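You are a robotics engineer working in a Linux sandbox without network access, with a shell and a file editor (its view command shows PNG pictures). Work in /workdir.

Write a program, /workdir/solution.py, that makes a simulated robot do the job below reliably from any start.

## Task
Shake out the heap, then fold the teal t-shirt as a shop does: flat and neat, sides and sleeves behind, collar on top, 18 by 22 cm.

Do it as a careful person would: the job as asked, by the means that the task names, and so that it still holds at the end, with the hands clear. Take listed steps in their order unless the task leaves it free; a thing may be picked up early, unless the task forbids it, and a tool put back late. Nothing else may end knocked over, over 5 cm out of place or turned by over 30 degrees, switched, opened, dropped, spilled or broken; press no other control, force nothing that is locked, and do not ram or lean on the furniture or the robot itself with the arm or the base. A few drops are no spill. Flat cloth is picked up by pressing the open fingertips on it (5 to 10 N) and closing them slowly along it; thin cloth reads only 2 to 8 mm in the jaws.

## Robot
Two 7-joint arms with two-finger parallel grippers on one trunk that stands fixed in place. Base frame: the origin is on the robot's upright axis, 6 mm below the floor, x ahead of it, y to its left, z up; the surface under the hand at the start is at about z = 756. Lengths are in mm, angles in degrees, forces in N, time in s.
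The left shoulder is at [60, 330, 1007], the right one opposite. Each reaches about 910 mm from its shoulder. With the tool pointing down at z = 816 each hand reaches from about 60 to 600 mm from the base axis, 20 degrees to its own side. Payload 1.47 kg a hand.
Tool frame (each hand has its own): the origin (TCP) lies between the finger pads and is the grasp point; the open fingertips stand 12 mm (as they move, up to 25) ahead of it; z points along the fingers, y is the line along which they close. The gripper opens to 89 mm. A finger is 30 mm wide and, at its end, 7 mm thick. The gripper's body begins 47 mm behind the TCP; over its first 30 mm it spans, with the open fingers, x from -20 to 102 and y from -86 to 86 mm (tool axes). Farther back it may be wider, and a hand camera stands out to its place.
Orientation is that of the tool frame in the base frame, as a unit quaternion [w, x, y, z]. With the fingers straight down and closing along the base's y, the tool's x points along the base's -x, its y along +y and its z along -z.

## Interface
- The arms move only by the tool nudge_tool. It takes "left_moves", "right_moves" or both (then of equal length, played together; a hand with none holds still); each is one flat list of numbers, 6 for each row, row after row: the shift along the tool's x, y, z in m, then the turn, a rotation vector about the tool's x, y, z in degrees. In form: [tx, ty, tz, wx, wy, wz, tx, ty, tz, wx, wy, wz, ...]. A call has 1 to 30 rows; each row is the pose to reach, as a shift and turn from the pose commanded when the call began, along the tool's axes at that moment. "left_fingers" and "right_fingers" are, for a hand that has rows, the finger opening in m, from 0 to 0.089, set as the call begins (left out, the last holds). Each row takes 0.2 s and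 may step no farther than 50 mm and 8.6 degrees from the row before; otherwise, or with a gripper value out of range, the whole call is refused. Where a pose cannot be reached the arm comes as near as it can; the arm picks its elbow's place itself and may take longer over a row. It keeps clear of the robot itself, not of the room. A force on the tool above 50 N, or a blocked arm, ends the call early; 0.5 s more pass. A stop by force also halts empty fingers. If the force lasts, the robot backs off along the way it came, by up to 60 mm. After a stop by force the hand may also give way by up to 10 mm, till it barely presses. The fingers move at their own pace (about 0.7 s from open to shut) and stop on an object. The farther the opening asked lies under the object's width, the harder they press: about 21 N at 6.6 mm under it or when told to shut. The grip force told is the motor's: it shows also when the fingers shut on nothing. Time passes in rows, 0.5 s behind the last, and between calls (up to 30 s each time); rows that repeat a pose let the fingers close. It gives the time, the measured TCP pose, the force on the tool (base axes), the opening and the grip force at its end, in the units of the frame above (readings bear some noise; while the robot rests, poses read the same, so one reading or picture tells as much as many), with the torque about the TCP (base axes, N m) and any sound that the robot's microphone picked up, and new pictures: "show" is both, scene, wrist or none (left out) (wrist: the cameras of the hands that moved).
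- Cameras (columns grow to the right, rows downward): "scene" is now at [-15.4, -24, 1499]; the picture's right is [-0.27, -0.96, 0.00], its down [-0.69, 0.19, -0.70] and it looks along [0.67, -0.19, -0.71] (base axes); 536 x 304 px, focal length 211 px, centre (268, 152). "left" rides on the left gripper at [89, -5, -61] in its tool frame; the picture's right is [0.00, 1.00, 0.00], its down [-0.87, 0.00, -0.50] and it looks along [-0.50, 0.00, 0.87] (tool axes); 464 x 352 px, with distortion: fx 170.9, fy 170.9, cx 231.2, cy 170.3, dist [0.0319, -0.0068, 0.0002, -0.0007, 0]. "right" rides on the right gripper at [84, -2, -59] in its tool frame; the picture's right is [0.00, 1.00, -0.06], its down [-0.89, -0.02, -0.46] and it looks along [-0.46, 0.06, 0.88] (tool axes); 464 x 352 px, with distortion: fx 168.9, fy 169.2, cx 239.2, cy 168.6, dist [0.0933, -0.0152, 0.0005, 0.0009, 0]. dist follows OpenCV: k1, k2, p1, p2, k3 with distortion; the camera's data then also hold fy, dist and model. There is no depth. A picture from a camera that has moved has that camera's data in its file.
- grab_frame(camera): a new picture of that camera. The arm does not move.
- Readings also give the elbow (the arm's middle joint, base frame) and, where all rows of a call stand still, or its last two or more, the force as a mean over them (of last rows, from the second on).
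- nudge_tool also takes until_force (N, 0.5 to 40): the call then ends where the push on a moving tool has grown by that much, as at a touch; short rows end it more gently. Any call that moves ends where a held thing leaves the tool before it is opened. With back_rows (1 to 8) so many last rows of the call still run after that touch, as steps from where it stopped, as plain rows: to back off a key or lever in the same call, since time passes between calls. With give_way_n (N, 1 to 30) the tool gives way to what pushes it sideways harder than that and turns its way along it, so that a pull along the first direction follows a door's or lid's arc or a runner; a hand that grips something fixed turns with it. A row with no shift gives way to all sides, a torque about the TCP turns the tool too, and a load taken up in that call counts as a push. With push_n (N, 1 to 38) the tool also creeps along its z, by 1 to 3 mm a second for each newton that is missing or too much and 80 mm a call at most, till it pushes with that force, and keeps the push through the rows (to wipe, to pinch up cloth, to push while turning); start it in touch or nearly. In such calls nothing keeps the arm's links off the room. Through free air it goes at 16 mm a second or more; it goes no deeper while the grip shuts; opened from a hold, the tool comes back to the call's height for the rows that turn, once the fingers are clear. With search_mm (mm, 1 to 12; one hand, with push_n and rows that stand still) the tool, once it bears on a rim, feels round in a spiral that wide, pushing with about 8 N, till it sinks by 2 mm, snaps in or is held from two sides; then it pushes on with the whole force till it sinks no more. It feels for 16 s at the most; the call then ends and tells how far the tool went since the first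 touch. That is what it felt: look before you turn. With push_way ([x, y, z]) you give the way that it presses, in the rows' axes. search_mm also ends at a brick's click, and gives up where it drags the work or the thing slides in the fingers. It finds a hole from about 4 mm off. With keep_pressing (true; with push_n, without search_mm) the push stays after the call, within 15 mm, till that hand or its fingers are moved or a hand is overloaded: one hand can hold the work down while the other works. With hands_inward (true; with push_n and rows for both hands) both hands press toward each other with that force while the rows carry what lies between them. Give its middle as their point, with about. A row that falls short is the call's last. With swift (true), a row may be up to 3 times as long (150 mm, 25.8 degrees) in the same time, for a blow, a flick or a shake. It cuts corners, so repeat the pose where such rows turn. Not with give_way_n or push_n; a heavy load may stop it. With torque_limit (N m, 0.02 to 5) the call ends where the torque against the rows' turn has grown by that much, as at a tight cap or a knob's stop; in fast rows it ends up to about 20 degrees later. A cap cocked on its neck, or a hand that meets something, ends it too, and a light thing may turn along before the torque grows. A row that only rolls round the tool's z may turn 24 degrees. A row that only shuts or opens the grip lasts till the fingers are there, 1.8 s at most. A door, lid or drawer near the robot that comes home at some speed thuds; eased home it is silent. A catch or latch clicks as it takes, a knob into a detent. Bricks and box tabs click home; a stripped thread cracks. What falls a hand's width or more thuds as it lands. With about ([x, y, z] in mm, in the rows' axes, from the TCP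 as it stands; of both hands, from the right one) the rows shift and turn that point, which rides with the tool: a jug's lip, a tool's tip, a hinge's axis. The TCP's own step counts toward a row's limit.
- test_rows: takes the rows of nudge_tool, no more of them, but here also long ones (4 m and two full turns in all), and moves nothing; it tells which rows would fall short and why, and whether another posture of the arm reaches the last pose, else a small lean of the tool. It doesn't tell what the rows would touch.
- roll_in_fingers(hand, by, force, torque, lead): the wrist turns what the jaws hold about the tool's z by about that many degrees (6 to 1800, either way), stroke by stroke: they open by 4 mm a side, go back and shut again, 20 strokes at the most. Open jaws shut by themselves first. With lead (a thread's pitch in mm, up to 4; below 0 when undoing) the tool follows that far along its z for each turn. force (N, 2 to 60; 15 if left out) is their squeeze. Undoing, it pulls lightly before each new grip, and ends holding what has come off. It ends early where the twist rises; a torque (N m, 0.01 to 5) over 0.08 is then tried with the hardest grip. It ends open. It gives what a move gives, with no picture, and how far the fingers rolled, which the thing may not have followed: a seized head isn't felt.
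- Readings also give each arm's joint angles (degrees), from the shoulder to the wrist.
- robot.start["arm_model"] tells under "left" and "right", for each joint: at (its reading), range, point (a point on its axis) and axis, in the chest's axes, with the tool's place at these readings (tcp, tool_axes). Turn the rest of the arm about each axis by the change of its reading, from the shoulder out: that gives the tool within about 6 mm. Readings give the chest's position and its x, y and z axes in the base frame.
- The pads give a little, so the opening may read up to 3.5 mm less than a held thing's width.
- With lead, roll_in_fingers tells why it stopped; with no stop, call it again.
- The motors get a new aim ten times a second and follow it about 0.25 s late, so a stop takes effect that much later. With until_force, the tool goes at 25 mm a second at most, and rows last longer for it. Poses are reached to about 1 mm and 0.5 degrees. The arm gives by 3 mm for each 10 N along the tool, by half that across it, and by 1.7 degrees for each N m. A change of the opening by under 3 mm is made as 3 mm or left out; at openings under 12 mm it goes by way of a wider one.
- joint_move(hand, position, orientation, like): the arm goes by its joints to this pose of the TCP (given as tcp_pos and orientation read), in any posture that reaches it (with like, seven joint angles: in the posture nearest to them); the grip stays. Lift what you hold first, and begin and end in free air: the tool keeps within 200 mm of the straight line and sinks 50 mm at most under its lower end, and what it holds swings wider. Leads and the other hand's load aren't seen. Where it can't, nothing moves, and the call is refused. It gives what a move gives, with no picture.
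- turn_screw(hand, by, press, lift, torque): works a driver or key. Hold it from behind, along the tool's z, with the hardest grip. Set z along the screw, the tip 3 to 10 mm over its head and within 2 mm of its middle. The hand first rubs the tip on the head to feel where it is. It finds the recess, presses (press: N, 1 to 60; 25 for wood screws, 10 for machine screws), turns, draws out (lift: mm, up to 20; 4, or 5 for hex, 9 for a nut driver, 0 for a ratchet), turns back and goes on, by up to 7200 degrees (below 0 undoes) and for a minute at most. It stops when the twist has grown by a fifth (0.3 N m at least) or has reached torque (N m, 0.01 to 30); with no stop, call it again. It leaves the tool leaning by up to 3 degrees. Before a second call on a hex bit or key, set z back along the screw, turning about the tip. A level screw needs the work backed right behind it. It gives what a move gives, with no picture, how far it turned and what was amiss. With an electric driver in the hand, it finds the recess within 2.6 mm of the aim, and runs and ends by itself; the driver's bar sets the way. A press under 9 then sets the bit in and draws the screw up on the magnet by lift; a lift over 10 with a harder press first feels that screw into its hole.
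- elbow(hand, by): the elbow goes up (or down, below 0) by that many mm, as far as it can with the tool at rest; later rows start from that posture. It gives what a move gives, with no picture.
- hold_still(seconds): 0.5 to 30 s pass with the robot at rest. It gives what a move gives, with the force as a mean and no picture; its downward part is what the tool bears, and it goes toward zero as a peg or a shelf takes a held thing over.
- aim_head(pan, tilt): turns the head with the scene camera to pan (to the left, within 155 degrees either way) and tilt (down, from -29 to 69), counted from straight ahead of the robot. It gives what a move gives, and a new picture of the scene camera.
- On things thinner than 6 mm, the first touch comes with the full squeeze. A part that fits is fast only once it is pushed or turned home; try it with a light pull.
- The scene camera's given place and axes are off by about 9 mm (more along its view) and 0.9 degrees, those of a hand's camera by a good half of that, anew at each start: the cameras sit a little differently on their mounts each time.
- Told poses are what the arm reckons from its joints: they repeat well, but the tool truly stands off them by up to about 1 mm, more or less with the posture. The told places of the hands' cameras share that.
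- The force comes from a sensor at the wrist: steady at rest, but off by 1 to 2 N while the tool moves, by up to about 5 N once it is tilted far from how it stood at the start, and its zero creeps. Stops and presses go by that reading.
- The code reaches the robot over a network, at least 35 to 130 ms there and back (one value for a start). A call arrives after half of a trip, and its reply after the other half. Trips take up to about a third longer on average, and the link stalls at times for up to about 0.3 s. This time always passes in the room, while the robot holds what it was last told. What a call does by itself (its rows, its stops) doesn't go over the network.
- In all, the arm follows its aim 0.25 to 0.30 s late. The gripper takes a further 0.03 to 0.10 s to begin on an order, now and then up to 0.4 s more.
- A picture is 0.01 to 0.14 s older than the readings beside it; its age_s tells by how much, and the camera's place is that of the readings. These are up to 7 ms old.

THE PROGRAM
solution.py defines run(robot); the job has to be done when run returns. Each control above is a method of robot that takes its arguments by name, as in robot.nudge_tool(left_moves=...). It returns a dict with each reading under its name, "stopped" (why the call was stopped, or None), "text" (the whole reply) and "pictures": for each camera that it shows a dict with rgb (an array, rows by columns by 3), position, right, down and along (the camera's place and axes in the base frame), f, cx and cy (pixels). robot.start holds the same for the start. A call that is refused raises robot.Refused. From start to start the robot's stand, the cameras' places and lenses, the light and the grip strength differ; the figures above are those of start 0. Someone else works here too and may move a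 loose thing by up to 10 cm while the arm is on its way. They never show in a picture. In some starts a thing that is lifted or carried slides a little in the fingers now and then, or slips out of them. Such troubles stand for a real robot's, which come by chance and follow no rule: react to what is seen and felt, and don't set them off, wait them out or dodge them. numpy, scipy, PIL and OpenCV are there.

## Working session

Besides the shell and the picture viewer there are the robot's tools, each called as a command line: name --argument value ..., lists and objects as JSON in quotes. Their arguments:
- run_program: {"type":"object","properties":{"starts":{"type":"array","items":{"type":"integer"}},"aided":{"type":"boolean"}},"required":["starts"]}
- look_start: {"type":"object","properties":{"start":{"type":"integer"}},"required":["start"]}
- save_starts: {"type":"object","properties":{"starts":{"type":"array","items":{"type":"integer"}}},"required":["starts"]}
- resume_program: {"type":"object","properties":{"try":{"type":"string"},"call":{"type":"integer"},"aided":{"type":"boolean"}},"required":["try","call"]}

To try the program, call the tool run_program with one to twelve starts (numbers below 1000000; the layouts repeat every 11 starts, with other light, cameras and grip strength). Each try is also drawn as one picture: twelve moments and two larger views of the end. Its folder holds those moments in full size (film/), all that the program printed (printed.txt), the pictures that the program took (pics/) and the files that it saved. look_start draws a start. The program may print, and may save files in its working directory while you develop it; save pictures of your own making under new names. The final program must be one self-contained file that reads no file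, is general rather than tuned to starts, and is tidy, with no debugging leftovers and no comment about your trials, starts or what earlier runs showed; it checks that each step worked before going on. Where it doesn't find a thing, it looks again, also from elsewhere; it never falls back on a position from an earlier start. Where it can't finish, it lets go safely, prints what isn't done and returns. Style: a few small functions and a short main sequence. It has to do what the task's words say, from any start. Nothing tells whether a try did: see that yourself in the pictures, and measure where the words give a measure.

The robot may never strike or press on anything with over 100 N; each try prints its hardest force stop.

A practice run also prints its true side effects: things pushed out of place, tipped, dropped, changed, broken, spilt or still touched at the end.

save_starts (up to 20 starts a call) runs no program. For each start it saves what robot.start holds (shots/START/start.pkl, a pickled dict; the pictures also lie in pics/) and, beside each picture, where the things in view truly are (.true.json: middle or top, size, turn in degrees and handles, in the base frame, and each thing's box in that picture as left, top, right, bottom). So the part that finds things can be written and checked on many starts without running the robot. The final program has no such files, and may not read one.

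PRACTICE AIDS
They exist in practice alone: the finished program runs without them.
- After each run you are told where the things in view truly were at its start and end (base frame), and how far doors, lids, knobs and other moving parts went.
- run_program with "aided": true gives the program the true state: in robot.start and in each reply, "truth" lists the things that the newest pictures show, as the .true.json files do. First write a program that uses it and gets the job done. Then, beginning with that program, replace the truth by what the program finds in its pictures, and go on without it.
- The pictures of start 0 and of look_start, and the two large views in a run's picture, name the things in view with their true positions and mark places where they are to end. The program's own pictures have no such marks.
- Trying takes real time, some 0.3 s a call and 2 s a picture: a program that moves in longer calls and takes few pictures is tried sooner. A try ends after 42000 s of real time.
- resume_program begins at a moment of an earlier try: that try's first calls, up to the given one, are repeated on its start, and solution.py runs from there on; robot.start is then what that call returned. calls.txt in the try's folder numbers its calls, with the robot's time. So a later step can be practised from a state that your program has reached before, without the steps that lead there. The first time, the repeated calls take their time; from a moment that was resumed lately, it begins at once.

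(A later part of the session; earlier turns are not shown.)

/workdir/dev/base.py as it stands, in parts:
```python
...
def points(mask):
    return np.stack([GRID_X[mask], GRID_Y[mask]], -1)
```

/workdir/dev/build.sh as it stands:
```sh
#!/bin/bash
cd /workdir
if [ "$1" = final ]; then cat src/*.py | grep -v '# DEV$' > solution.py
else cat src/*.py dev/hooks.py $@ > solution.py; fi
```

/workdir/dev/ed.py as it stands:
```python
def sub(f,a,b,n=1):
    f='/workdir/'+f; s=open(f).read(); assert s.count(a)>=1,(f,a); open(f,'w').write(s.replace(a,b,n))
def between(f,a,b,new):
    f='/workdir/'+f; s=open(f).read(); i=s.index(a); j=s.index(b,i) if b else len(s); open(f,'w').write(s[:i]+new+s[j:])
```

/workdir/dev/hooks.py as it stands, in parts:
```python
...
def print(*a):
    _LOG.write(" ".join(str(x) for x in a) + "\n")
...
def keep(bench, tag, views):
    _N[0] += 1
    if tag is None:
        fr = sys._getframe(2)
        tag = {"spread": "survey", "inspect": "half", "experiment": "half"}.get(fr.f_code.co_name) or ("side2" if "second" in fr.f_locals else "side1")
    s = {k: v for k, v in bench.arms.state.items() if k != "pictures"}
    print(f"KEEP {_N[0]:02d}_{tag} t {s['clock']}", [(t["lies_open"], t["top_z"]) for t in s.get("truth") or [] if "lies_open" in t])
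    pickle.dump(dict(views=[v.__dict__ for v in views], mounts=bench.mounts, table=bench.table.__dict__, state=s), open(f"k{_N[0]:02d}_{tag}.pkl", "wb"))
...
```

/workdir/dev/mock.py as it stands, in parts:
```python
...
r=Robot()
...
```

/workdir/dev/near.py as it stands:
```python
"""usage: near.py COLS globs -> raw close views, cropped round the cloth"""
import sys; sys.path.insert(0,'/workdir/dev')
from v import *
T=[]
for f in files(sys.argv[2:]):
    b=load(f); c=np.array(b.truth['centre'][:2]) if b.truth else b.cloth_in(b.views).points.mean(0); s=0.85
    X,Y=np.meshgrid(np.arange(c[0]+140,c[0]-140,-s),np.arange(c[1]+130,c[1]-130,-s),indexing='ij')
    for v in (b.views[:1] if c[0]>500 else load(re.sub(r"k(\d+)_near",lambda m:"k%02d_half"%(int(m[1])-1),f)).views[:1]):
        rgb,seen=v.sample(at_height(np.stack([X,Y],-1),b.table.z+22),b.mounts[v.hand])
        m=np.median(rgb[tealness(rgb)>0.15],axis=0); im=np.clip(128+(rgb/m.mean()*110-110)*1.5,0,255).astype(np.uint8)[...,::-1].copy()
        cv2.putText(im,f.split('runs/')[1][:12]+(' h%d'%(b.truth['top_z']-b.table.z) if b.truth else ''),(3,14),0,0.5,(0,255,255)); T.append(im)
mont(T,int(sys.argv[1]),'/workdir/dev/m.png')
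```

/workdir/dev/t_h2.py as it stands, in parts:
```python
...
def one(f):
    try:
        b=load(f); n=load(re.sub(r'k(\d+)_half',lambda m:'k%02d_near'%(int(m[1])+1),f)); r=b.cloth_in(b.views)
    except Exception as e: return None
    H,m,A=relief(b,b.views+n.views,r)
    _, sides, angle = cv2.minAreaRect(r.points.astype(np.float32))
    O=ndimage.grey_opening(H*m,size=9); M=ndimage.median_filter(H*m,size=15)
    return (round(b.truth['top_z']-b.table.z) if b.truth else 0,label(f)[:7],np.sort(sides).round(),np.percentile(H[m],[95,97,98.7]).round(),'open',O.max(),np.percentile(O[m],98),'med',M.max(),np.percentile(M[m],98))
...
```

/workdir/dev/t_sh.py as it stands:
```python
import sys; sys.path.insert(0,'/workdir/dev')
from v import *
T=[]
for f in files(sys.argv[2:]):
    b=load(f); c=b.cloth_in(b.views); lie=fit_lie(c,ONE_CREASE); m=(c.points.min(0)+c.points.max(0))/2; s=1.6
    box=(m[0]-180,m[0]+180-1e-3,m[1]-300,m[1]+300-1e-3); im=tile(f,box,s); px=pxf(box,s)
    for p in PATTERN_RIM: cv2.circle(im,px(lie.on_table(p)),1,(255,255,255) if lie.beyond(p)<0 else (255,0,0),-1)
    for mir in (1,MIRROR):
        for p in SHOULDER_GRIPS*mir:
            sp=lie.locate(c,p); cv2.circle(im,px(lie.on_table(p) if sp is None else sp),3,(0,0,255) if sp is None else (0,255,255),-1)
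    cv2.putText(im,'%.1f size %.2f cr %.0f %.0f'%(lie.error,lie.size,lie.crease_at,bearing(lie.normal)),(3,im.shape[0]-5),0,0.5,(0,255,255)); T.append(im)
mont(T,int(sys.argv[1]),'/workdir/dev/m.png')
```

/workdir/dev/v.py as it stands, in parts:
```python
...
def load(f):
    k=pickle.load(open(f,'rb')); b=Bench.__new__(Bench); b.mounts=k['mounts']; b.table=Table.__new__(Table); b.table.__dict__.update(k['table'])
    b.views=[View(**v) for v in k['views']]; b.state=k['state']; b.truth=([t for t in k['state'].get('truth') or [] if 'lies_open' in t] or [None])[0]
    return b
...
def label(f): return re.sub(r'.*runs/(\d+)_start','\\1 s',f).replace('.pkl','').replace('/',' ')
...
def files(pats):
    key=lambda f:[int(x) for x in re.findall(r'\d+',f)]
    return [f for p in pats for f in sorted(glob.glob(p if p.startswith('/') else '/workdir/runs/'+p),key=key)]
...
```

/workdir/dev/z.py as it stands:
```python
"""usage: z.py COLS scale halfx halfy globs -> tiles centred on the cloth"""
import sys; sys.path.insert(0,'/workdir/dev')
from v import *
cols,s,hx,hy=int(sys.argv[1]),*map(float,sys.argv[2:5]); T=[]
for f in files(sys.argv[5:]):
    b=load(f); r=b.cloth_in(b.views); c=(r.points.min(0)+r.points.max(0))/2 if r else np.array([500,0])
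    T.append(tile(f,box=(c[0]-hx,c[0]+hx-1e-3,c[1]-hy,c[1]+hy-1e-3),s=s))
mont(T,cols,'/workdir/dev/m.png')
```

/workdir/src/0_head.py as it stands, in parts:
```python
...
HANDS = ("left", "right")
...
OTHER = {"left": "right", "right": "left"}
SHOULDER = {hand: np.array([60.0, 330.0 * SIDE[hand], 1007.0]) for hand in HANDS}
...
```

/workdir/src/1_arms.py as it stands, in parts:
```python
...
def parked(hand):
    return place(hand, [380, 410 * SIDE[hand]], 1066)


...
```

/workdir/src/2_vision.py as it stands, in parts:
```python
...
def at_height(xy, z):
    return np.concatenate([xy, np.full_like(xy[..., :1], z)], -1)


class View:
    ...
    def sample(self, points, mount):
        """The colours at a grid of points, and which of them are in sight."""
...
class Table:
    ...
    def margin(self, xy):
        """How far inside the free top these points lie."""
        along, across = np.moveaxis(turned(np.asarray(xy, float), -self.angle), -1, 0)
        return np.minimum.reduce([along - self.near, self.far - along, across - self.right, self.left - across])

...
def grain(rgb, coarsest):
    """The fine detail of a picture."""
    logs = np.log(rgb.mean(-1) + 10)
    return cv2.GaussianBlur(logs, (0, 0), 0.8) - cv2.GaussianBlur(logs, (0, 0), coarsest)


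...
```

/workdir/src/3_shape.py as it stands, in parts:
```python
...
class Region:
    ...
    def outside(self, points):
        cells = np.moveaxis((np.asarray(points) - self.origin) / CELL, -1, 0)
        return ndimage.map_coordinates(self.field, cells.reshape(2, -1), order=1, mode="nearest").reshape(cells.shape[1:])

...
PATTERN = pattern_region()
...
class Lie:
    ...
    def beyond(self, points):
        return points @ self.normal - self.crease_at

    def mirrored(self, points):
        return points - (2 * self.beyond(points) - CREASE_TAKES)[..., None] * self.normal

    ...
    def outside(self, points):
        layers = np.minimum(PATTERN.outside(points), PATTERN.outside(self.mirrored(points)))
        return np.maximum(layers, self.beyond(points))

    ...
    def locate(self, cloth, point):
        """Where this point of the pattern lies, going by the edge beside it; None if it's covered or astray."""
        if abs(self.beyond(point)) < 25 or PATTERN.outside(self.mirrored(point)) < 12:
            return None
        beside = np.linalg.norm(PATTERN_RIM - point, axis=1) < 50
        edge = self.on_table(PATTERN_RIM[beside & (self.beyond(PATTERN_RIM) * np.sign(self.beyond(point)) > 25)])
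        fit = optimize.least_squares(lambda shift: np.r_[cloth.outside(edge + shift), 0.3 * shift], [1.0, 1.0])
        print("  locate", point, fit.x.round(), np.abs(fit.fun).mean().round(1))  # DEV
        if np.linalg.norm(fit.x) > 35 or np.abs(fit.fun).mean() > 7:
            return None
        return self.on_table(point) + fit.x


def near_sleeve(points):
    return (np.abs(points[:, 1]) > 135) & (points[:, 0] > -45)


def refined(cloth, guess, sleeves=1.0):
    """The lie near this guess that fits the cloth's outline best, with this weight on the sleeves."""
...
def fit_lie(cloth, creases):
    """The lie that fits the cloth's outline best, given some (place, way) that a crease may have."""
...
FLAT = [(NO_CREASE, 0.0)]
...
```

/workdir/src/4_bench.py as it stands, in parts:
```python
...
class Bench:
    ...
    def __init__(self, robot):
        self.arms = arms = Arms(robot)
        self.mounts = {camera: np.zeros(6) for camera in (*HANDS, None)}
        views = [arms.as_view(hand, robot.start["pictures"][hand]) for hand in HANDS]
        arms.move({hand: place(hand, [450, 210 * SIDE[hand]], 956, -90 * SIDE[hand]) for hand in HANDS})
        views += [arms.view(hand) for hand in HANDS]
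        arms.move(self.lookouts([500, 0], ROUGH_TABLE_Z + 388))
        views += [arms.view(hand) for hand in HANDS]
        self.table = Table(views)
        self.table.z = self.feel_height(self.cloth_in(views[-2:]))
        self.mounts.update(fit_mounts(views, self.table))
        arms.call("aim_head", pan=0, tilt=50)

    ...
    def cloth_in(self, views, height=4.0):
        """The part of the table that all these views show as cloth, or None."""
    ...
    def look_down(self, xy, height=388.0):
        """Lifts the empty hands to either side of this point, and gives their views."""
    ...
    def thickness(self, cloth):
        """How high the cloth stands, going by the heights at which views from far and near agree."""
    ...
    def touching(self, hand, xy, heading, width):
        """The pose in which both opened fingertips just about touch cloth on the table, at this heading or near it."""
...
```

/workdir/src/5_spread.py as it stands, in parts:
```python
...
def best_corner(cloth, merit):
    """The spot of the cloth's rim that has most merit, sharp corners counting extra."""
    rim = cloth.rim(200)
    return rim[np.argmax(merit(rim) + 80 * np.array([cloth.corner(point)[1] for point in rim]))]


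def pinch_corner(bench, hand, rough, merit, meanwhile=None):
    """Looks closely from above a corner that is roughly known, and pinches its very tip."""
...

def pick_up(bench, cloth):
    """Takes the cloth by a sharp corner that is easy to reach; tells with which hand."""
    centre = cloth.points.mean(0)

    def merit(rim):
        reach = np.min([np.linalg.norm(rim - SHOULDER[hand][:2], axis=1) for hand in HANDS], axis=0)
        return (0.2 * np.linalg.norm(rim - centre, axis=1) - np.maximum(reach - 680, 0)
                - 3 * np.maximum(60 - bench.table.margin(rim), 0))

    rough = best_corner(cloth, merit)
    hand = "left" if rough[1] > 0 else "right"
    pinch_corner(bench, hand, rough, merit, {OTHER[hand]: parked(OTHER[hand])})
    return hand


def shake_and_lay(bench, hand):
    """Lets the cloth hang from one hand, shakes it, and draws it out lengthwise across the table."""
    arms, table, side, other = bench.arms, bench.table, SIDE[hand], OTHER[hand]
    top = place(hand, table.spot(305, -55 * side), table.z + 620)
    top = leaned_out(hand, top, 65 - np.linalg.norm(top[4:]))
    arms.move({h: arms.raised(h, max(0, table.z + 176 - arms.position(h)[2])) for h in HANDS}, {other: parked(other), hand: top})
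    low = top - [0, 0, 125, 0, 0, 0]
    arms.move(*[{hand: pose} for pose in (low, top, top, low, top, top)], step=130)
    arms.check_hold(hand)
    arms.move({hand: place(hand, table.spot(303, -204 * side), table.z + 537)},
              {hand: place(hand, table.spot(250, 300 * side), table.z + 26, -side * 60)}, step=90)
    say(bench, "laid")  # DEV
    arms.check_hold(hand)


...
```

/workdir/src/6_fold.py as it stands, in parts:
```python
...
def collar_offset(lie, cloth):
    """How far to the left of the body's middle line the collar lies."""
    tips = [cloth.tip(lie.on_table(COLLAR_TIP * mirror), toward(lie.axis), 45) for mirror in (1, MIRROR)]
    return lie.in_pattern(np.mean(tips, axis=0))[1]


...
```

View /workdir/dev/m.png

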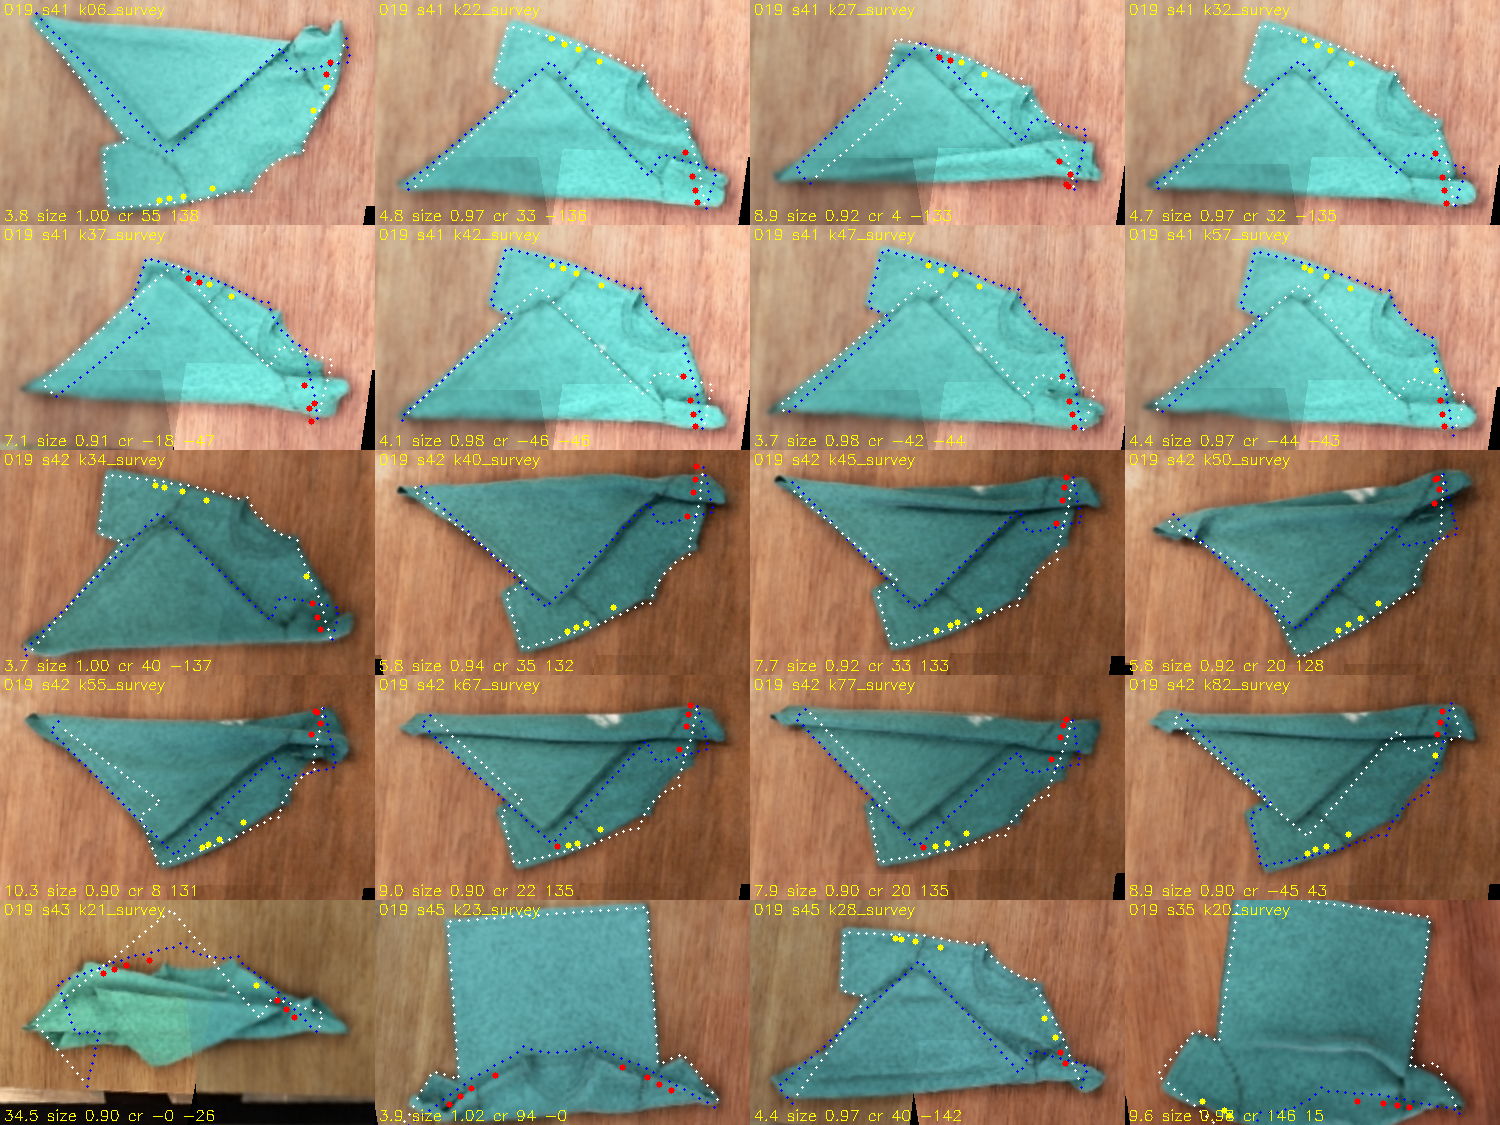

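```bash
cd /workdir && PYTHONPATH=dev python - <<'EOF'
from ed import *
sub('src/3_shape.py', '''        if abs(self.beyond(point)) < 25 or PATTERN.outside(self.mirrored(point)) < 12:
            return None
''', '''        other = self.mirrored(point)
        covered = PATTERN.outside(other) < 12 and (near_sleeve(point) or not near_sleeve(other))
        if covered or abs(self.beyond(point)) < 25:
            return None
''')
sub('src/3_shape.py', "return (np.abs(points[:, 1]) > 135) & (points[:, 0] > -45)", "return (np.abs(points[..., 1]) > 135) & (points[..., 0] > -45)")
between('src/5_spread.py', 'def pick_up(', 'def shake_and_lay(', '''def pick_up(bench, cloth):
    """Takes the cloth by a sharp corner that is easy to reach and wasn't taken lately; tells with which hand."""
    centre, lately = cloth.points.mean(0), bench.picked[-2:]

    def merit(rim):
        reach = np.min([np.linalg.norm(rim - SHOULDER[hand][:2], axis=1) for hand in HANDS], axis=0)
        return (0.2 * np.linalg.norm(rim - centre, axis=1) - np.maximum(reach - 680, 0)
                - 3 * np.maximum(60 - bench.table.margin(rim), 0)
                - sum(60 * np.exp(-(np.linalg.norm(rim - spot, axis=1) / 120) ** 2) for spot in lately))

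    rough = best_corner(cloth, merit)
    bench.picked.append(rough)
    hand = "left" if rough[1] > 0 else "right"
    pinch_corner(bench, hand, rough, merit, {OTHER[hand]: parked(OTHER[hand])})
    return hand


''')
sub('src/4_bench.py', '''        self.mounts = {camera: np.zeros(6) for camera in (*HANDS, None)}
''', '''        self.mounts = {camera: np.zeros(6) for camera in (*HANDS, None)}
        self.picked = []
''')
EOF
cat dev/ed.py; grep -n '^def ' src/5_spread.py src/6_fold.py | awk -F'def ' '{print $2}' | cut -d'(' -f1 | tr '\n' ' '
cat > dev/t_h3.py <<'EOF'
import sys; sys.path.insert(0,'/workdir/dev')
from v import *
def relief(self,views,cloth):
        (x0, y0), (x1, y1) = cloth.points.min(0) - 15, cloth.points.max(0) + 15
        grid, heights, agreement = np.stack(np.mgrid[x0:x1:1.25, y0:y1:1.25], -1), np.arange(0, 90, 1.5), []
        for height in heights:
            details = []
            for view in views:
                rgb, seen = view.sample(at_height(grid, self.table.z + height), self.mounts[view.hand])
                detail = grain(rgb, 3)
                details.append(seen * detail / np.sqrt(cv2.GaussianBlur(detail ** 2, (0, 0), 4) + 1e-6))
            agreement.append(cv2.GaussianBlur(sum(a * b for a, b in itertools.combinations(details, 2)), (0, 0), 7))
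        return np.array(agreement,np.float16), cloth.outside(grid) < -8
R=[]
for f in files(sys.argv[1:]):
    try: b=load(f); n=load(re.sub(r'k(\d+)_half',lambda m:'k%02d_near'%(int(m[1])+1),f)); r=b.cloth_in(b.views)
    except Exception: continue
    R.append((label(f)[:11],round(b.truth['top_z']-b.table.z) if b.truth else 0,*relief(b,b.views+n.views,r)))
pickle.dump(R,open('/tmp/agree.pkl','wb'))
EOF
python dev/t_h3.py '01[2346789]_start*/k*_half.pkl'
cat > dev/t_h4.py <<'EOF'
import pickle,numpy as np
from scipy import ndimage
hs=np.arange(0,90,1.5); out=[]
for l,t,A,m in sorted(pickle.load(open('/tmp/agree.pkl','rb')),key=lambda r:r[1]):
    A=A.astype(np.float32); o=[]
    for k in (0.002,0.004,0.007):
        H=hs[np.argmax(A*(1-k*hs)[:,None,None],0)]; o.append(int(np.percentile(ndimage.grey_opening(H*m,size=9)[m],98)))
    out.append(f"{l[4:7]}({t}):{o}")
print(' '.join(out))
EOF
python dev/t_h4.py
```

```text
def sub(f,a,b,n=1):
    f='/workdir/'+f; s=open(f).read(); assert s.count(a)>=1,(f,a); open(f,'w').write(s.replace(a,b,n))
def between(f,a,b,new):
    f='/workdir/'+f; s=open(f).read(); i=s.index(a); j=s.index(b,i) if b else len(s); open(f,'w').write(s[:i]+new+s[j:])
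best_corner pinch_corner pick_up shake_and_lay find_tail between_hands hang_between lay_down lay_diagonal shake_out free_shoulders spread_by_shoulders body_is_flat sleeve_fault spread put_down fold_over edge fold_side collar_offset fold_sides fold_in_half inspect fold_till_neat run s34(0):[43, 42, 42] s35(0):[34, 33, 33] s35(0):[34, 34, 34] s36(0):[36, 36, 36] s37(0):[38, 37, 37] s38(0):[39, 34, 33] s38(0):[31, 30, 30] s39(0):[34, 34, 34] s40(0):[33, 33, 33] s41(0):[36, 36, 34] s41(0):[34, 34, 34] s42(0):[34, 34, 34] s42(0):[33, 33, 33] s43(0):[39, 39, 37] s43(0):[64, 63, 34] s43(0):[45, 42, 37] s44(0):[36, 36, 36] s45(0):[48, 48, 39] s45(0):[33, 33, 31] s11(32):[28, 28, 28] s30(32):[30, 30, 30] s0 (33):[33, 33, 31] s7 (33):[33, 33, 33] s0 (34):[33, 33, 33] s31(34):[31, 31, 31] s24(36):[31, 31, 31] s3 (37):[34, 33, 33] s4 (37):[34, 34, 34] s24(37):[37, 37, 37] s11(38):[36, 36, 36] s2 (38):[34, 34, 34] s5 (38):[37, 37, 37] s22(38):[36, 36, 36] s23(38):[36, 36, 36] s27(38):[31, 31, 31] s8 (39):[37, 37, 37] s33(39):[37, 37, 37] s33(39):[36, 36, 36] s6 (40):[34, 34, 34] s10(40):[36, 36, 36] s25(40):[34, 34, 34] s29(40):[34, 34, 33] s1 (41):[37, 37, 36] s24(41):[31, 31, 30] s24(41):[72, 52, 39] s26(41):[37, 37, 37] s2 (42):[39, 39, 39] s23(42):[40, 39, 39] s32(42):[31, 31, 31] s1 (43):[34, 34, 33] s23(43):[36, 34, 34] s28(43):[37, 37, 37] s26(45):[36, 36, 36] s8 (47):[43, 42, 42] s28(48):[39, 39, 39] s6 (50):[45, 45, 45] s9 (51):[36, 36, 36] s9 (61):[49, 49, 48]
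```

```bash
cd /workdir && PYTHONPATH=dev python - <<'EOF'
from ed import *
between('src/4_bench.py', '    def thickness(', '    def touching(', '''    def thickness(self, cloth):
        """How high the cloth stands, going by the heights at which views from far and near agree; in doubt the lower."""
        views = cloth.views + self.look_down(cloth.points.mean(0) + [30, 0], 240)
        keep(self, "near", views[-2:])  # DEV
        (x0, y0), (x1, y1) = cloth.points.min(0) - 15, cloth.points.max(0) + 15
        grid, heights, agreement = np.stack(np.mgrid[x0:x1:1.25, y0:y1:1.25], -1), np.arange(0, 90, 1.5), []
        for height in heights:
            details = []
            for view in views:
                rgb, seen = view.sample(at_height(grid, self.table.z + height), self.mounts[view.hand])
                detail = grain(rgb, 3)
                details.append(seen * detail / np.sqrt(cv2.GaussianBlur(detail ** 2, (0, 0), 4) + 1e-6))
            alike = sum(a * b for a, b in itertools.combinations(details, 2))
            agreement.append(cv2.GaussianBlur(alike, (0, 0), 7) * (1 - height / 150))
        inside = cloth.outside(grid) < -8
        return np.percentile(ndimage.grey_opening(heights[np.argmax(agreement, 0)] * inside, size=9)[inside], 98)

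''')
EOF
python dev/t_sh.py 4 019_start41/k{22,27,37,47}_survey.pkl 019_start42/k{40,50,55,77}_survey.pkl
cat > /tmp/tp.py <<'EOF'
import sys; sys.path.insert(0,'/workdir/dev')
from v import *
import v
v.pinch_corner=lambda b,h,r,m,x:print(h,r.round(),end=' ')
for f in files(['019_start41/k22_survey.pkl','019_start42/k67_survey.pkl','019_start42/k01_survey.pkl','019_start42/k35_survey.pkl']):
    b=load(f); b.picked=[]; c=b.cloth_in(b.views)
    for i in range(4): v.pick_up(b,c)
    print()
for f in files(['019_start41/k08_survey.pkl','019_start41/k65_survey.pkl','019_start38/k20_survey.pkl']):
    b=load(f); c=b.cloth_in(b.views); print(collar_offset(refined(c,fit_lie(c,FLAT).values,sleeves=0),c))
EOF
python /tmp/tp.py; dev/build.sh;  for f in 0 1; do python dev/mock.py 1 $f 2>&1 | cut -c1-150 | grep  'EDGE\|END\|Error\|tip off' ; done
```

```text
left [312. 252.] right [ 283. -263.] left [572.  73.] left [312. 252.] 
left [647. 247.] right [ 630. -266.] left [425.  63.] left [647. 247.] 
right [ 524. -136.] right [ 626. -348.] right [ 498. -304.] right [ 524. -136.] 
left [316. 186.] left [649. 222.] right [ 278. -110.] left [316. 186.] 
18.875804497808353
14.301823269505961
-7.142947476682235
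  tip off -0 -1 aim 86
  tip off -3 -2 aim 86
EDGE1 0.7 [90. 88. 88. 88. 87.] 86.0
  tip off -1 1 aim 82
  tip off -1 1 aim 84
EDGE2 [91. 90. 89. 90. 90.] W [180. 178. 178. 177. 178.]
END 218 x 178 fill 1.00 print 5060 h 35 fault 0.36
  tip off 0 -3 aim 85
  tip off 0 -3 aim 85
EDGE1 0.6 [88. 88. 89. 89. 92.] 85.0
  tip off 1 1 aim 84
  tip off 0 -2 aim 81
EDGE2 [90. 90. 89. 90. 88.] W [178. 178. 178. 179. 180.]
END 220 x 179 fill 0.99 print 5060 h 35 fault 0.36
```

View /workdir/dev/m.png

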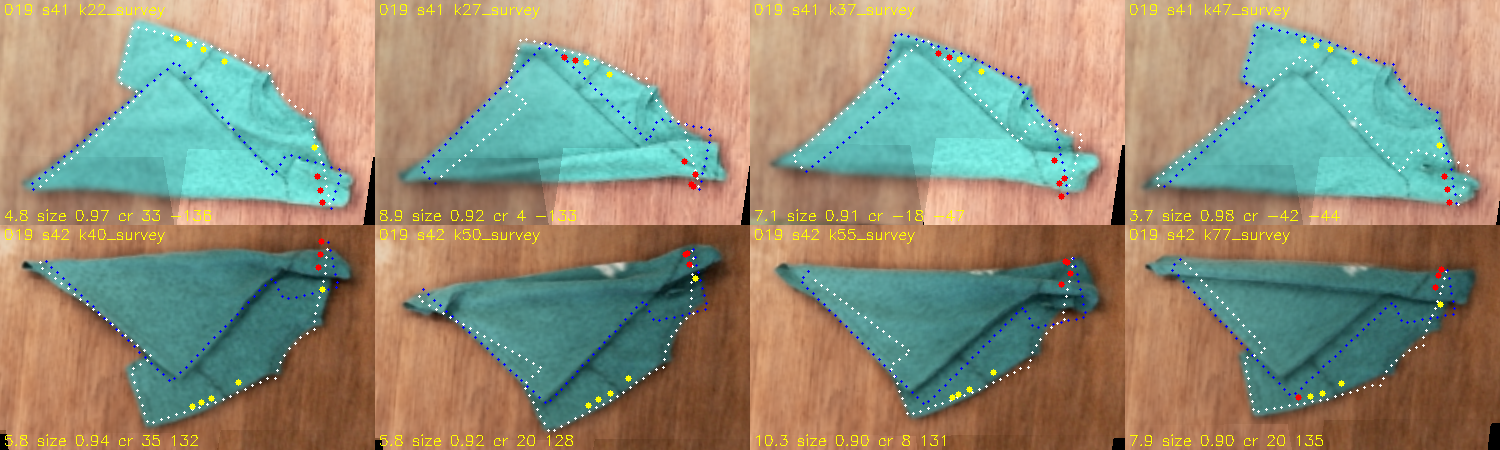

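run_program --starts '[46,47,48,49,50,51,52,53,54,55,56,66]'

```text
start 46: the program ran to its end; ended at 170 s after 93 calls; force stops 0; side effects: none; picture: runs/020_start46/film.png
truly, at the start (base frame, mm): teal t-shirt middle [616.0, -117.0, 785.0], its own corners (two of the hem, then the upper outer ends) [[536.0, -133.0, 753.0], [606.0, -112.0, 753.0], [673.0, -211.0, 753.0], [550.0, -49.0, 753.0]], the middle of its top edge [703.0, -129.0, 755.0], 20% lying open
truly, at the end (base frame, mm): teal t-shirt middle [625.0, -12.0, 766.0], its own corners (two of the hem, then the upper outer ends) [[708.0, -12.0, 766.0], [703.0, -35.0, 762.0], [642.0, 23.0, 771.0], [645.0, -46.0, 761.0]], the middle of its top edge [738.0, -10.0, 767.0], 25% lying open

start 47: the program ran to its end; ended at 174 s after 95 calls; force stops 0; side effects: none; picture: runs/020_start47/film.png
truly, at the start (base frame, mm): teal t-shirt middle [616.0, -201.0, 790.0], its own corners (two of the hem, then the upper outer ends) [[535.0, -198.0, 758.0], [607.0, -194.0, 758.0], [650.0, -306.0, 758.0], [568.0, -119.0, 758.0]], the middle of its top edge [698.0, -233.0, 760.0], 20% lying open
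truly, at the end (base frame, mm): teal t-shirt middle [660.0, -3.0, 770.0], its own corners (two of the hem, then the upper outer ends) [[742.0, 22.0, 766.0], [750.0, -14.0, 770.0], [674.0, 35.0, 770.0], [679.0, -28.0, 769.0]], the middle of its top edge [771.0, -9.0, 771.0], 26% lying open

start 48: the program ran to its end; ended at 144 s after 83 calls; force stops 0; side effects: none; picture: runs/020_start48/film.png
truly, at the start (base frame, mm): teal t-shirt middle [600.0, -184.0, 792.0], its own corners (two of the hem, then the upper outer ends) [[519.0, -192.0, 760.0], [590.0, -179.0, 760.0], [646.0, -284.0, 760.0], [542.0, -109.0, 760.0]], the middle of its top edge [685.0, -206.0, 762.0], 20% lying open
truly, at the end (base frame, mm): teal t-shirt middle [625.0, -11.0, 772.0], its own corners (two of the hem, then the upper outer ends) [[710.0, 14.0, 771.0], [707.0, -34.0, 768.0], [628.0, 42.0, 774.0], [635.0, -32.0, 764.0]], the middle of its top edge [735.0, -7.0, 761.0], 24% lying open

start 49: the program ran to its end; ended at 157 s after 84 calls; force stops 0; side effects: none; picture: runs/020_start49/film.png
truly, at the start (base frame, mm): teal t-shirt middle [609.0, -191.0, 780.0], its own corners (two of the hem, then the upper outer ends) [[690.0, -179.0, 748.0], [619.0, -196.0, 748.0], [559.0, -92.0, 748.0], [670.0, -263.0, 748.0]], the middle of its top edge [523.0, -172.0, 750.0], 20% lying open
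truly, at the end (base frame, mm): teal t-shirt middle [627.0, -5.0, 760.0], its own corners (two of the hem, then the upper outer ends) [[711.0, 16.0, 762.0], [699.0, -55.0, 760.0], [631.0, 33.0, 759.0], [639.0, -2.0, 752.0]], the middle of its top edge [746.0, 1.0, 748.0], 27% lying open

start 50: the program ran to its end; ended at 158 s after 90 calls; force stops 0; side effects: none; picture: runs/020_start50/film.png
truly, at the start (base frame, mm): teal t-shirt middle [602.0, -182.0, 780.0], its own corners (two of the hem, then the upper outer ends) [[682.0, -170.0, 748.0], [612.0, -187.0, 748.0], [551.0, -84.0, 748.0], [663.0, -254.0, 748.0]], the middle of its top edge [516.0, -164.0, 750.0], 20% lying open
truly, at the end (base frame, mm): teal t-shirt middle [627.0, -17.0, 760.0], its own corners (two of the hem, then the upper outer ends) [[714.0, -15.0, 756.0], [702.0, -35.0, 759.0], [646.0, 19.0, 766.0], [635.0, -43.0, 757.0]], the middle of its top edge [731.0, -30.0, 760.0], 25% lying open

start 51: the program ran to its end; ended at 210 s after 119 calls; force stops 0; side effects: none; picture: runs/020_start51/film.png
truly, at the start (base frame, mm): teal t-shirt middle [602.0, -129.0, 782.0], its own corners (two of the hem, then the upper outer ends) [[523.0, -145.0, 751.0], [592.0, -125.0, 751.0], [658.0, -225.0, 750.0], [539.0, -60.0, 750.0]], the middle of its top edge [690.0, -144.0, 752.0], 20% lying open
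truly, at the end (base frame, mm): teal t-shirt middle [613.0, 15.0, 763.0], its own corners (two of the hem, then the upper outer ends) [[703.0, 53.0, 763.0], [690.0, 1.0, 757.0], [632.0, 55.0, 767.0], [600.0, 10.0, 754.0]], the middle of its top edge [725.0, 26.0, 752.0], 26% lying open

start 52: the program ran to its end; ended at 148 s after 92 calls; force stops 0; side effects: none; picture: runs/020_start52/film.png
truly, at the start (base frame, mm): teal t-shirt middle [572.0, -233.0, 788.0], its own corners (two of the hem, then the upper outer ends) [[653.0, -230.0, 756.0], [581.0, -239.0, 756.0], [532.0, -130.0, 756.0], [624.0, -311.0, 756.0]], the middle of its top edge [488.0, -205.0, 758.0], 20% lying open
truly, at the end (base frame, mm): teal t-shirt middle [611.0, -15.0, 769.0], its own corners (two of the hem, then the upper outer ends) [[688.0, 3.0, 767.0], [682.0, -52.0, 764.0], [622.0, 14.0, 774.0], [618.0, -21.0, 760.0]], the middle of its top edge [723.0, -21.0, 761.0], 26% lying open

start 53: the program ran to its end; ended at 161 s after 84 calls; force stops 0; side effects: none; picture: runs/020_start53/film.png
truly, at the start (base frame, mm): teal t-shirt middle [561.0, -248.0, 780.0], its own corners (two of the hem, then the upper outer ends) [[642.0, -248.0, 748.0], [570.0, -255.0, 748.0], [524.0, -144.0, 748.0], [611.0, -328.0, 748.0]], the middle of its top edge [478.0, -218.0, 750.0], 20% lying open
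truly, at the end (base frame, mm): teal t-shirt middle [619.0, -12.0, 760.0], its own corners (two of the hem, then the upper outer ends) [[699.0, -6.0, 762.0], [697.0, -38.0, 755.0], [639.0, 34.0, 761.0], [645.0, -71.0, 755.0]], the middle of its top edge [735.0, -3.0, 748.0], 26% lying open

start 54: the program ran to its end; ended at 186 s after 107 calls; force stops 0; side effects: none; picture: runs/020_start54/film.png
truly, at the start (base frame, mm): teal t-shirt middle [593.0, -212.0, 785.0], its own corners (two of the hem, then the upper outer ends) [[512.0, -217.0, 753.0], [584.0, -206.0, 753.0], [636.0, -314.0, 753.0], [538.0, -135.0, 753.0]], the middle of its top edge [678.0, -237.0, 755.0], 20% lying open
truly, at the end (base frame, mm): teal t-shirt middle [628.0, 3.0, 765.0], its own corners (two of the hem, then the upper outer ends) [[717.0, 32.0, 762.0], [718.0, -8.0, 763.0], [634.0, 46.0, 765.0], [646.0, -13.0, 757.0]], the middle of its top edge [737.0, 12.0, 754.0], 25% lying open

start 55: the program ran to its end; ended at 160 s after 92 calls; force stops 0; side effects: none; picture: runs/020_start55/film.png
truly, at the start (base frame, mm): teal t-shirt middle [615.0, -243.0, 793.0], its own corners (two of the hem, then the upper outer ends) [[541.0, -202.0, 757.0], [579.0, -228.0, 758.0], [669.0, -261.0, 757.0], [576.0, -170.0, 757.0]], the middle of its top edge [630.0, -207.0, 757.0], 17% lying open
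truly, at the end (base frame, mm): teal t-shirt middle [437.0, 14.0, 768.0], its own corners (two of the hem, then the upper outer ends) [[342.0, -17.0, 766.0], [352.0, 50.0, 771.0], [427.0, -20.0, 769.0], [418.0, 72.0, 765.0]], the middle of its top edge [334.0, 30.0, 757.0], 26% lying open

start 56: the program ran to its end; ended at 372 s after 206 calls; force stops 0; side effects: none; picture: runs/020_start56/film.png
truly, at the start (base frame, mm): teal t-shirt middle [576.0, -271.0, 787.0], its own corners (two of the hem, then the upper outer ends) [[495.0, -270.0, 755.0], [567.0, -265.0, 755.0], [610.0, -376.0, 755.0], [528.0, -190.0, 755.0]], the middle of its top edge [659.0, -303.0, 757.0], 20% lying open
truly, at the end (base frame, mm): teal t-shirt middle [641.0, -12.0, 768.0], its own corners (two of the hem, then the upper outer ends) [[715.0, -12.0, 763.0], [720.0, -39.0, 766.0], [677.0, 21.0, 780.0], [646.0, -40.0, 768.0]], the middle of its top edge [748.0, -25.0, 780.0], 25% lying open

start 66: the program ran to its end; ended at 455 s after 275 calls; force stops 0; side effects: none; picture: runs/020_start66/film.png
truly, at the start (base frame, mm): teal t-shirt middle [615.0, -243.0, 793.0], its own corners (two of the hem, then the upper outer ends) [[541.0, -202.0, 757.0], [579.0, -228.0, 758.0], [669.0, -261.0, 757.0], [576.0, -170.0, 757.0]], the middle of its top edge [630.0, -207.0, 757.0], 17% lying open
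truly, at the end (base frame, mm): teal t-shirt middle [433.0, -15.0, 771.0], its own corners (two of the hem, then the upper outer ends) [[345.0, -26.0, 769.0], [351.0, 7.0, 768.0], [433.0, -65.0, 780.0], [446.0, -57.0, 764.0]], the middle of its top edge [360.0, -10.0, 791.0], 23% lying open
```

```bash
cd /workdir; python dev/sum.py 020 | sed 's/()//g'; python dev/near.py 5 '020_start*/k*_near.pkl'
```

```text
46: 01@13 03_laid@32 T487 D D 06@60 T364 D 07@85 FOLD U 08_side1@116 FOLD 09_side2@137 FOLD U 10_half@164 11_near@167 END 220 x 174 fill 0.94 print 9412 h 33 fault 0.43
47: 01@12 03_laid@32 T525 D D 06@56 T393 D 07@81 T373 D 08@104 FOLD 09_side1@126 FOLD 10_side2@145 FOLD 11_half@168 12_near@171 END 215 x 187 fill 0.93 print 9084 h 33 fault 0.53
48: 01@11 03_laid@25 T517 D D 06@48 T356 D 07@72 FOLD U 08_side1@100 FOLD 09_side2@120 FOLD 10_half@138 11_near@140 END 215 x 178 fill 0.94 print 8388 h 34 fault 0.36
49: 01@13 03_laid@31 T480 D D 06@60 T348 D 07@83 FOLD 08_side1@103 FOLD 09_side2@125 FOLD U U 10_half@151 11_near@154 END 230 x 183 fill 0.89 print 8928 h 34 fault 0.88
50: 01@13 03_laid@31 T488 D D 06@58 T370 D 07@82 FOLD U 08_side1@106 FOLD 09_side2@125 FOLD U 10_half@152 11_near@155 END 212 x 179 fill 0.92 print 9544 h 34 fault 0.57
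51: 01@11 03_laid@33 T497 D 06@50 08_laid@65 T534 D D 11@91 T343 D 12@113 T373 D 13@136 FOLD U 14_side1@159 FOLD U 15_side2@185 FOLD U 16_half@204 17_near@207 END 221 x 183 fill 0.90 print 8872 h 36 fault 0.67
52: 01@11 03_laid@25 T471 D D 06@47 T347 D 07@72 FOLD U 08_side1@101 FOLD 09_side2@124 FOLD 10_half@144 11_near@146 END 226 x 180 fill 0.92 print 8112 h 36 fault 0.43
53: 01@12 03_laid@32 T481 D D 06@60 T371 D 07@82 FOLD U 08_side1@106 FOLD 09_side2@129 FOLD U 10_half@155 11_near@158 END 230 x 174 fill 0.92 print 9396 h 34 fault 0.71
54: 01@14 03_laid@29 SH:l 05_laid@49 T503 D D 08@73 T325 D 09@98 T368 D 10@121 FOLD U 11_side1@143 FOLD 12_side2@161 FOLD 13_half@180 14_near@182 END 217 x 178 fill 0.93 print 8916 h 34 fault 0.32
55: 01@11 03_laid@25 05_laid@48 T535 D 08@71 T382 D 09@97 FOLD 10_side1@112 FOLD 11_side2@130 FOLD U 12_half@155 13_near@158 END 219 x 189 fill 0.91 print 8732 h 33 fault 0.66
56: 01@12 03_laid@30 T478 D D U 06@62 T387 D 07@85 T370 D 08@108 FOLD U 09_side1@130 FOLD 10_side2@146 FOLD U 11_half@172 12_near@174 END 226 x 198 fill 0.92 print 8680 h 34 fault 1.28 13@178 15_laid@194 17_laid@212 T496 D 20@232 22_laid@247 T516 D D U 25@275 T325 D 26@300 FOLD 27_side1@317 FOLD U 28_side2@342 FOLD U U 29_half@366 30_near@369 END 213 x 187 fill 0.93 print 8540 h 42 fault 0.86
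66: 01@12 03_laid@27 05_laid@49 T532 D 08@70 T362 D 09@97 FOLD 10_side1@120 FOLD 11_side2@143 FOLD 12_half@166 13_near@170 END 235 x 188 fill 0.90 print 8548 h 30 fault 1.05 14@176 16_laid@194 18_laid@212 T465 D 21@234 T317 D U 22@265 T342 D 23@294 25_laid@309 T535 D 28@333 T355 D 29@360 T359 D 30@388 FOLD 31_side1@410 FOLD 32_side2@430 FOLD 33_half@450 34_near@452 END 213 x 179 fill 0.90 print 7300 h 46 fault 1.18
```

View /workdir/dev/m.png

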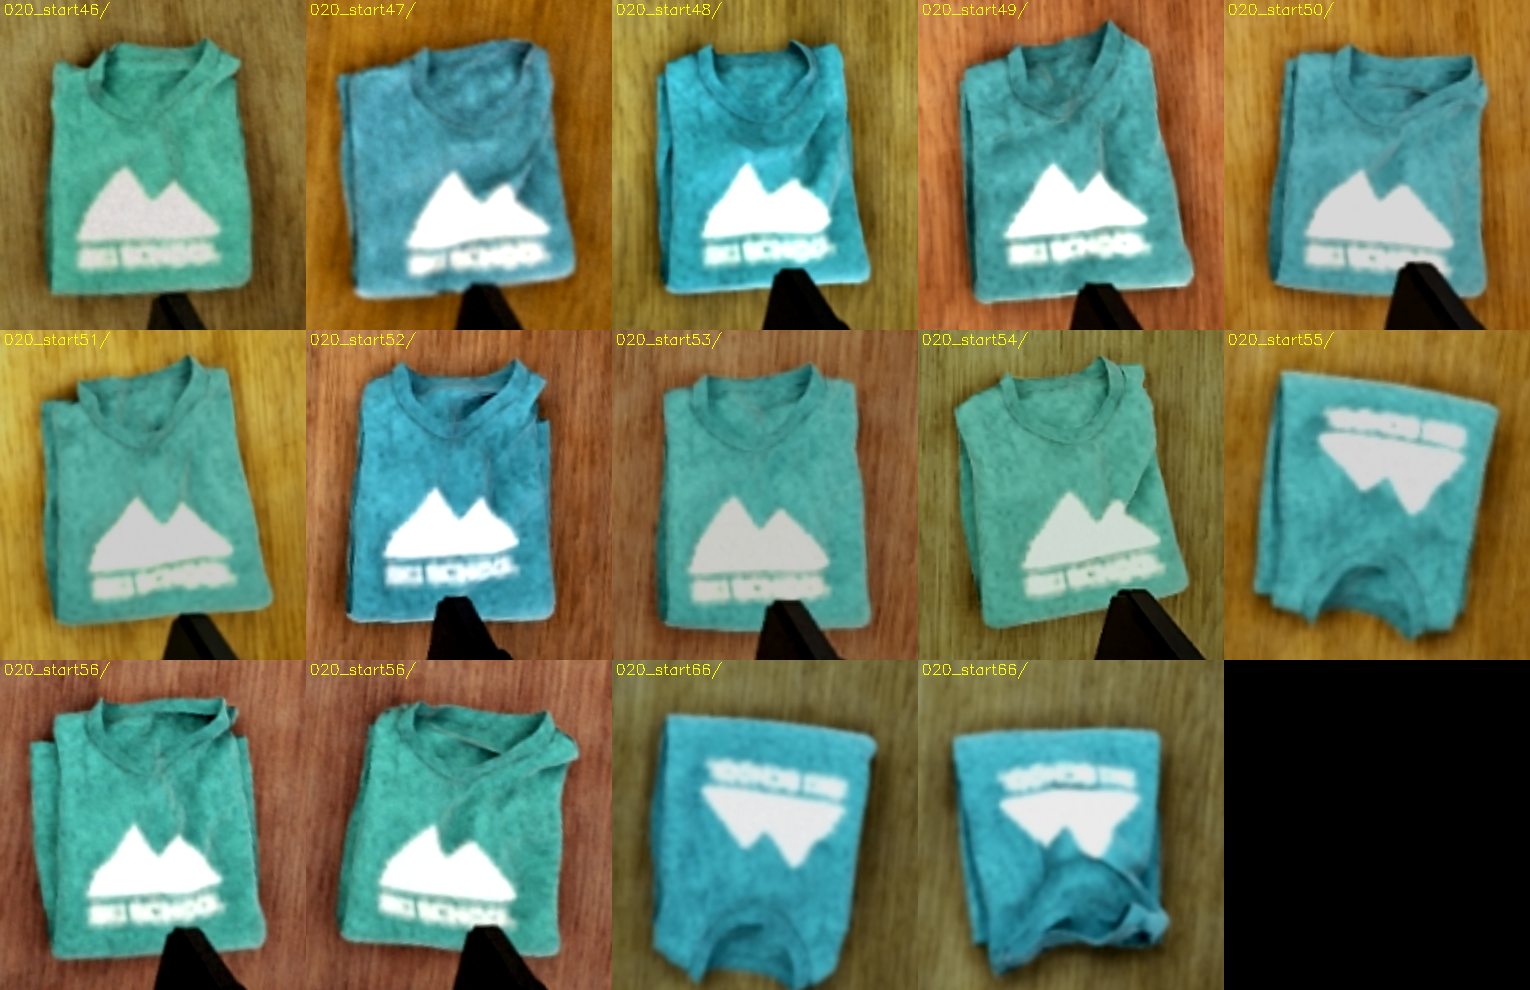

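```bash
cd /workdir; sed -n '/KEEP 30_survey/,$p' runs/020_start66/log.txt | sed 's/ F \[[^]]*\]//g' | cut -c1-170; python dev/z.py 4 1.4 260 270 020_start66/k{30,31,32,33}_*.pkl 020_start66/k{21,22,23,28}_*.pkl
```

```text
KEEP 30_survey t 387.6 []
fit 2.5 12.1 size 0.979 axis 4 crease 1000 0 | 2.5 12.1 size 0.979 axis 4 crease 1000 0 | print 0.0 sleeve 19
  slender 1.021
  tip off 6 -3 aim 86
  tip off 29 -5 aim 88
plan 198 left (1, 0) [654. 228. 759.   4.   0.   0.]
over      t 391.3 r 3804 | l [656, 226, 759, 4, 0, 0] w 36.1 | r [379, -412, 1066, -14, 0, 0] w 88.8
pinched   t 392.9 r 3817 | l [656, 225, 759, 4, 1, 0] w 3.9 | r [379, -412, 1066, -14, 0, 0] w 88.8
over      t 395.5 r 3839 | l [656, 225, 759, 4, 0, 0] w 3.9 | r [351, 119, 759, 4, 0, 0] w 35.6
pinched   t 397.1 r 3853 | l [656, 225, 759, 4, 0, 0] w 3.9 | r [351, 119, 759, 4, 0, 0] w 3.1
folded    t 400.2 r 3884 | l [657, -10, 780, 4, 10, 19] w 3.9 | r [356, 33, 770, 4, 19, 23] w 3.1
KEEP 31_side1 t 409.9 []
EDGE1 2.7 [83. 89. 92. 88. 82.] 89.0
  tip off -6 6 aim 84
  tip off 9 1 aim 84
plan 214 left (0, 1) [ 356. -163.  759.    5.    3.   -4.]
over      t 413.6 r 3916 | l [355, -163, 759, 5, 0, 0] w 35.6 | r [381, -411, 1066, -14, 0, 0] w 88.8
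pinched   t 415.2 r 3930 | l [356, -163, 759, 5, 0, 0] w 3.1 | r [381, -411, 1066, -14, 0, 0] w 88.8
over      t 417.2 r 3953 | l [356, -163, 759, 5, 2, -4] w 3.1 | r [666, -218, 758, 5, 0, 0] w 36.1
pinched   t 419.0 r 3973 | l [356, -163, 760, 5, 2, -4] w 3.1 | r [666, -218, 759, 6, 0, 0] w 2.8
folded    t 422.6 r 4018 | l [348, -54, 770, 5, 21, -28] w 3.1 | r [643, 41, 779, 5, 12, -19] w 2.8
KEEP 32_side2 t 430.5 []
EDGE2 [91. 94. 94. 97. 99.] W [168. 175. 177. 174. 169.]
half [326. -20.] [[727.0, 74.0], [728.0, -60.0]] [[355.0, 47.0], [373.0, -86.0]]
plan 235 left (0, 1) [727.  74. 758.  94.   2.  -1.]
over      t 434.6 r 4054 | l [729, 74, 761, 94, 2, -1] w 44.5 | r [381, -413, 1065, -14, 0, 0] w 88.8
pinched   t 436.8 r 4076 | l [729, 73, 761, 94, 2, -1] w 4.5 | r [381, -413, 1065, -14, 0, 0] w 88.8
over      t 439.1 r 4098 | l [729, 73, 761, 94, 2, -1] w 4.5 | r [730, -62, 762, -86, 2, 6] w 43.7
pinched   t 441.3 r 4122 | l [729, 73, 761, 94, 2, -1] w 4.5 | r [732, -63, 762, -86, 2, 6] w 3.1
folded    t 444.1 r 4153 | l [352, 47, 778, 94, 0, 0] w 3.9 | r [367, -82, 780, -86, 0, 0] w 2.8
KEEP 33_half t 450.3 []
KEEP 34_near t 452.1 []
END 213 x 179 fill 0.90 print 7300 h 46 fault 1.18
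Folded to 179 by 213 mm, 46 mm high, filling 90% of that rectangle
```

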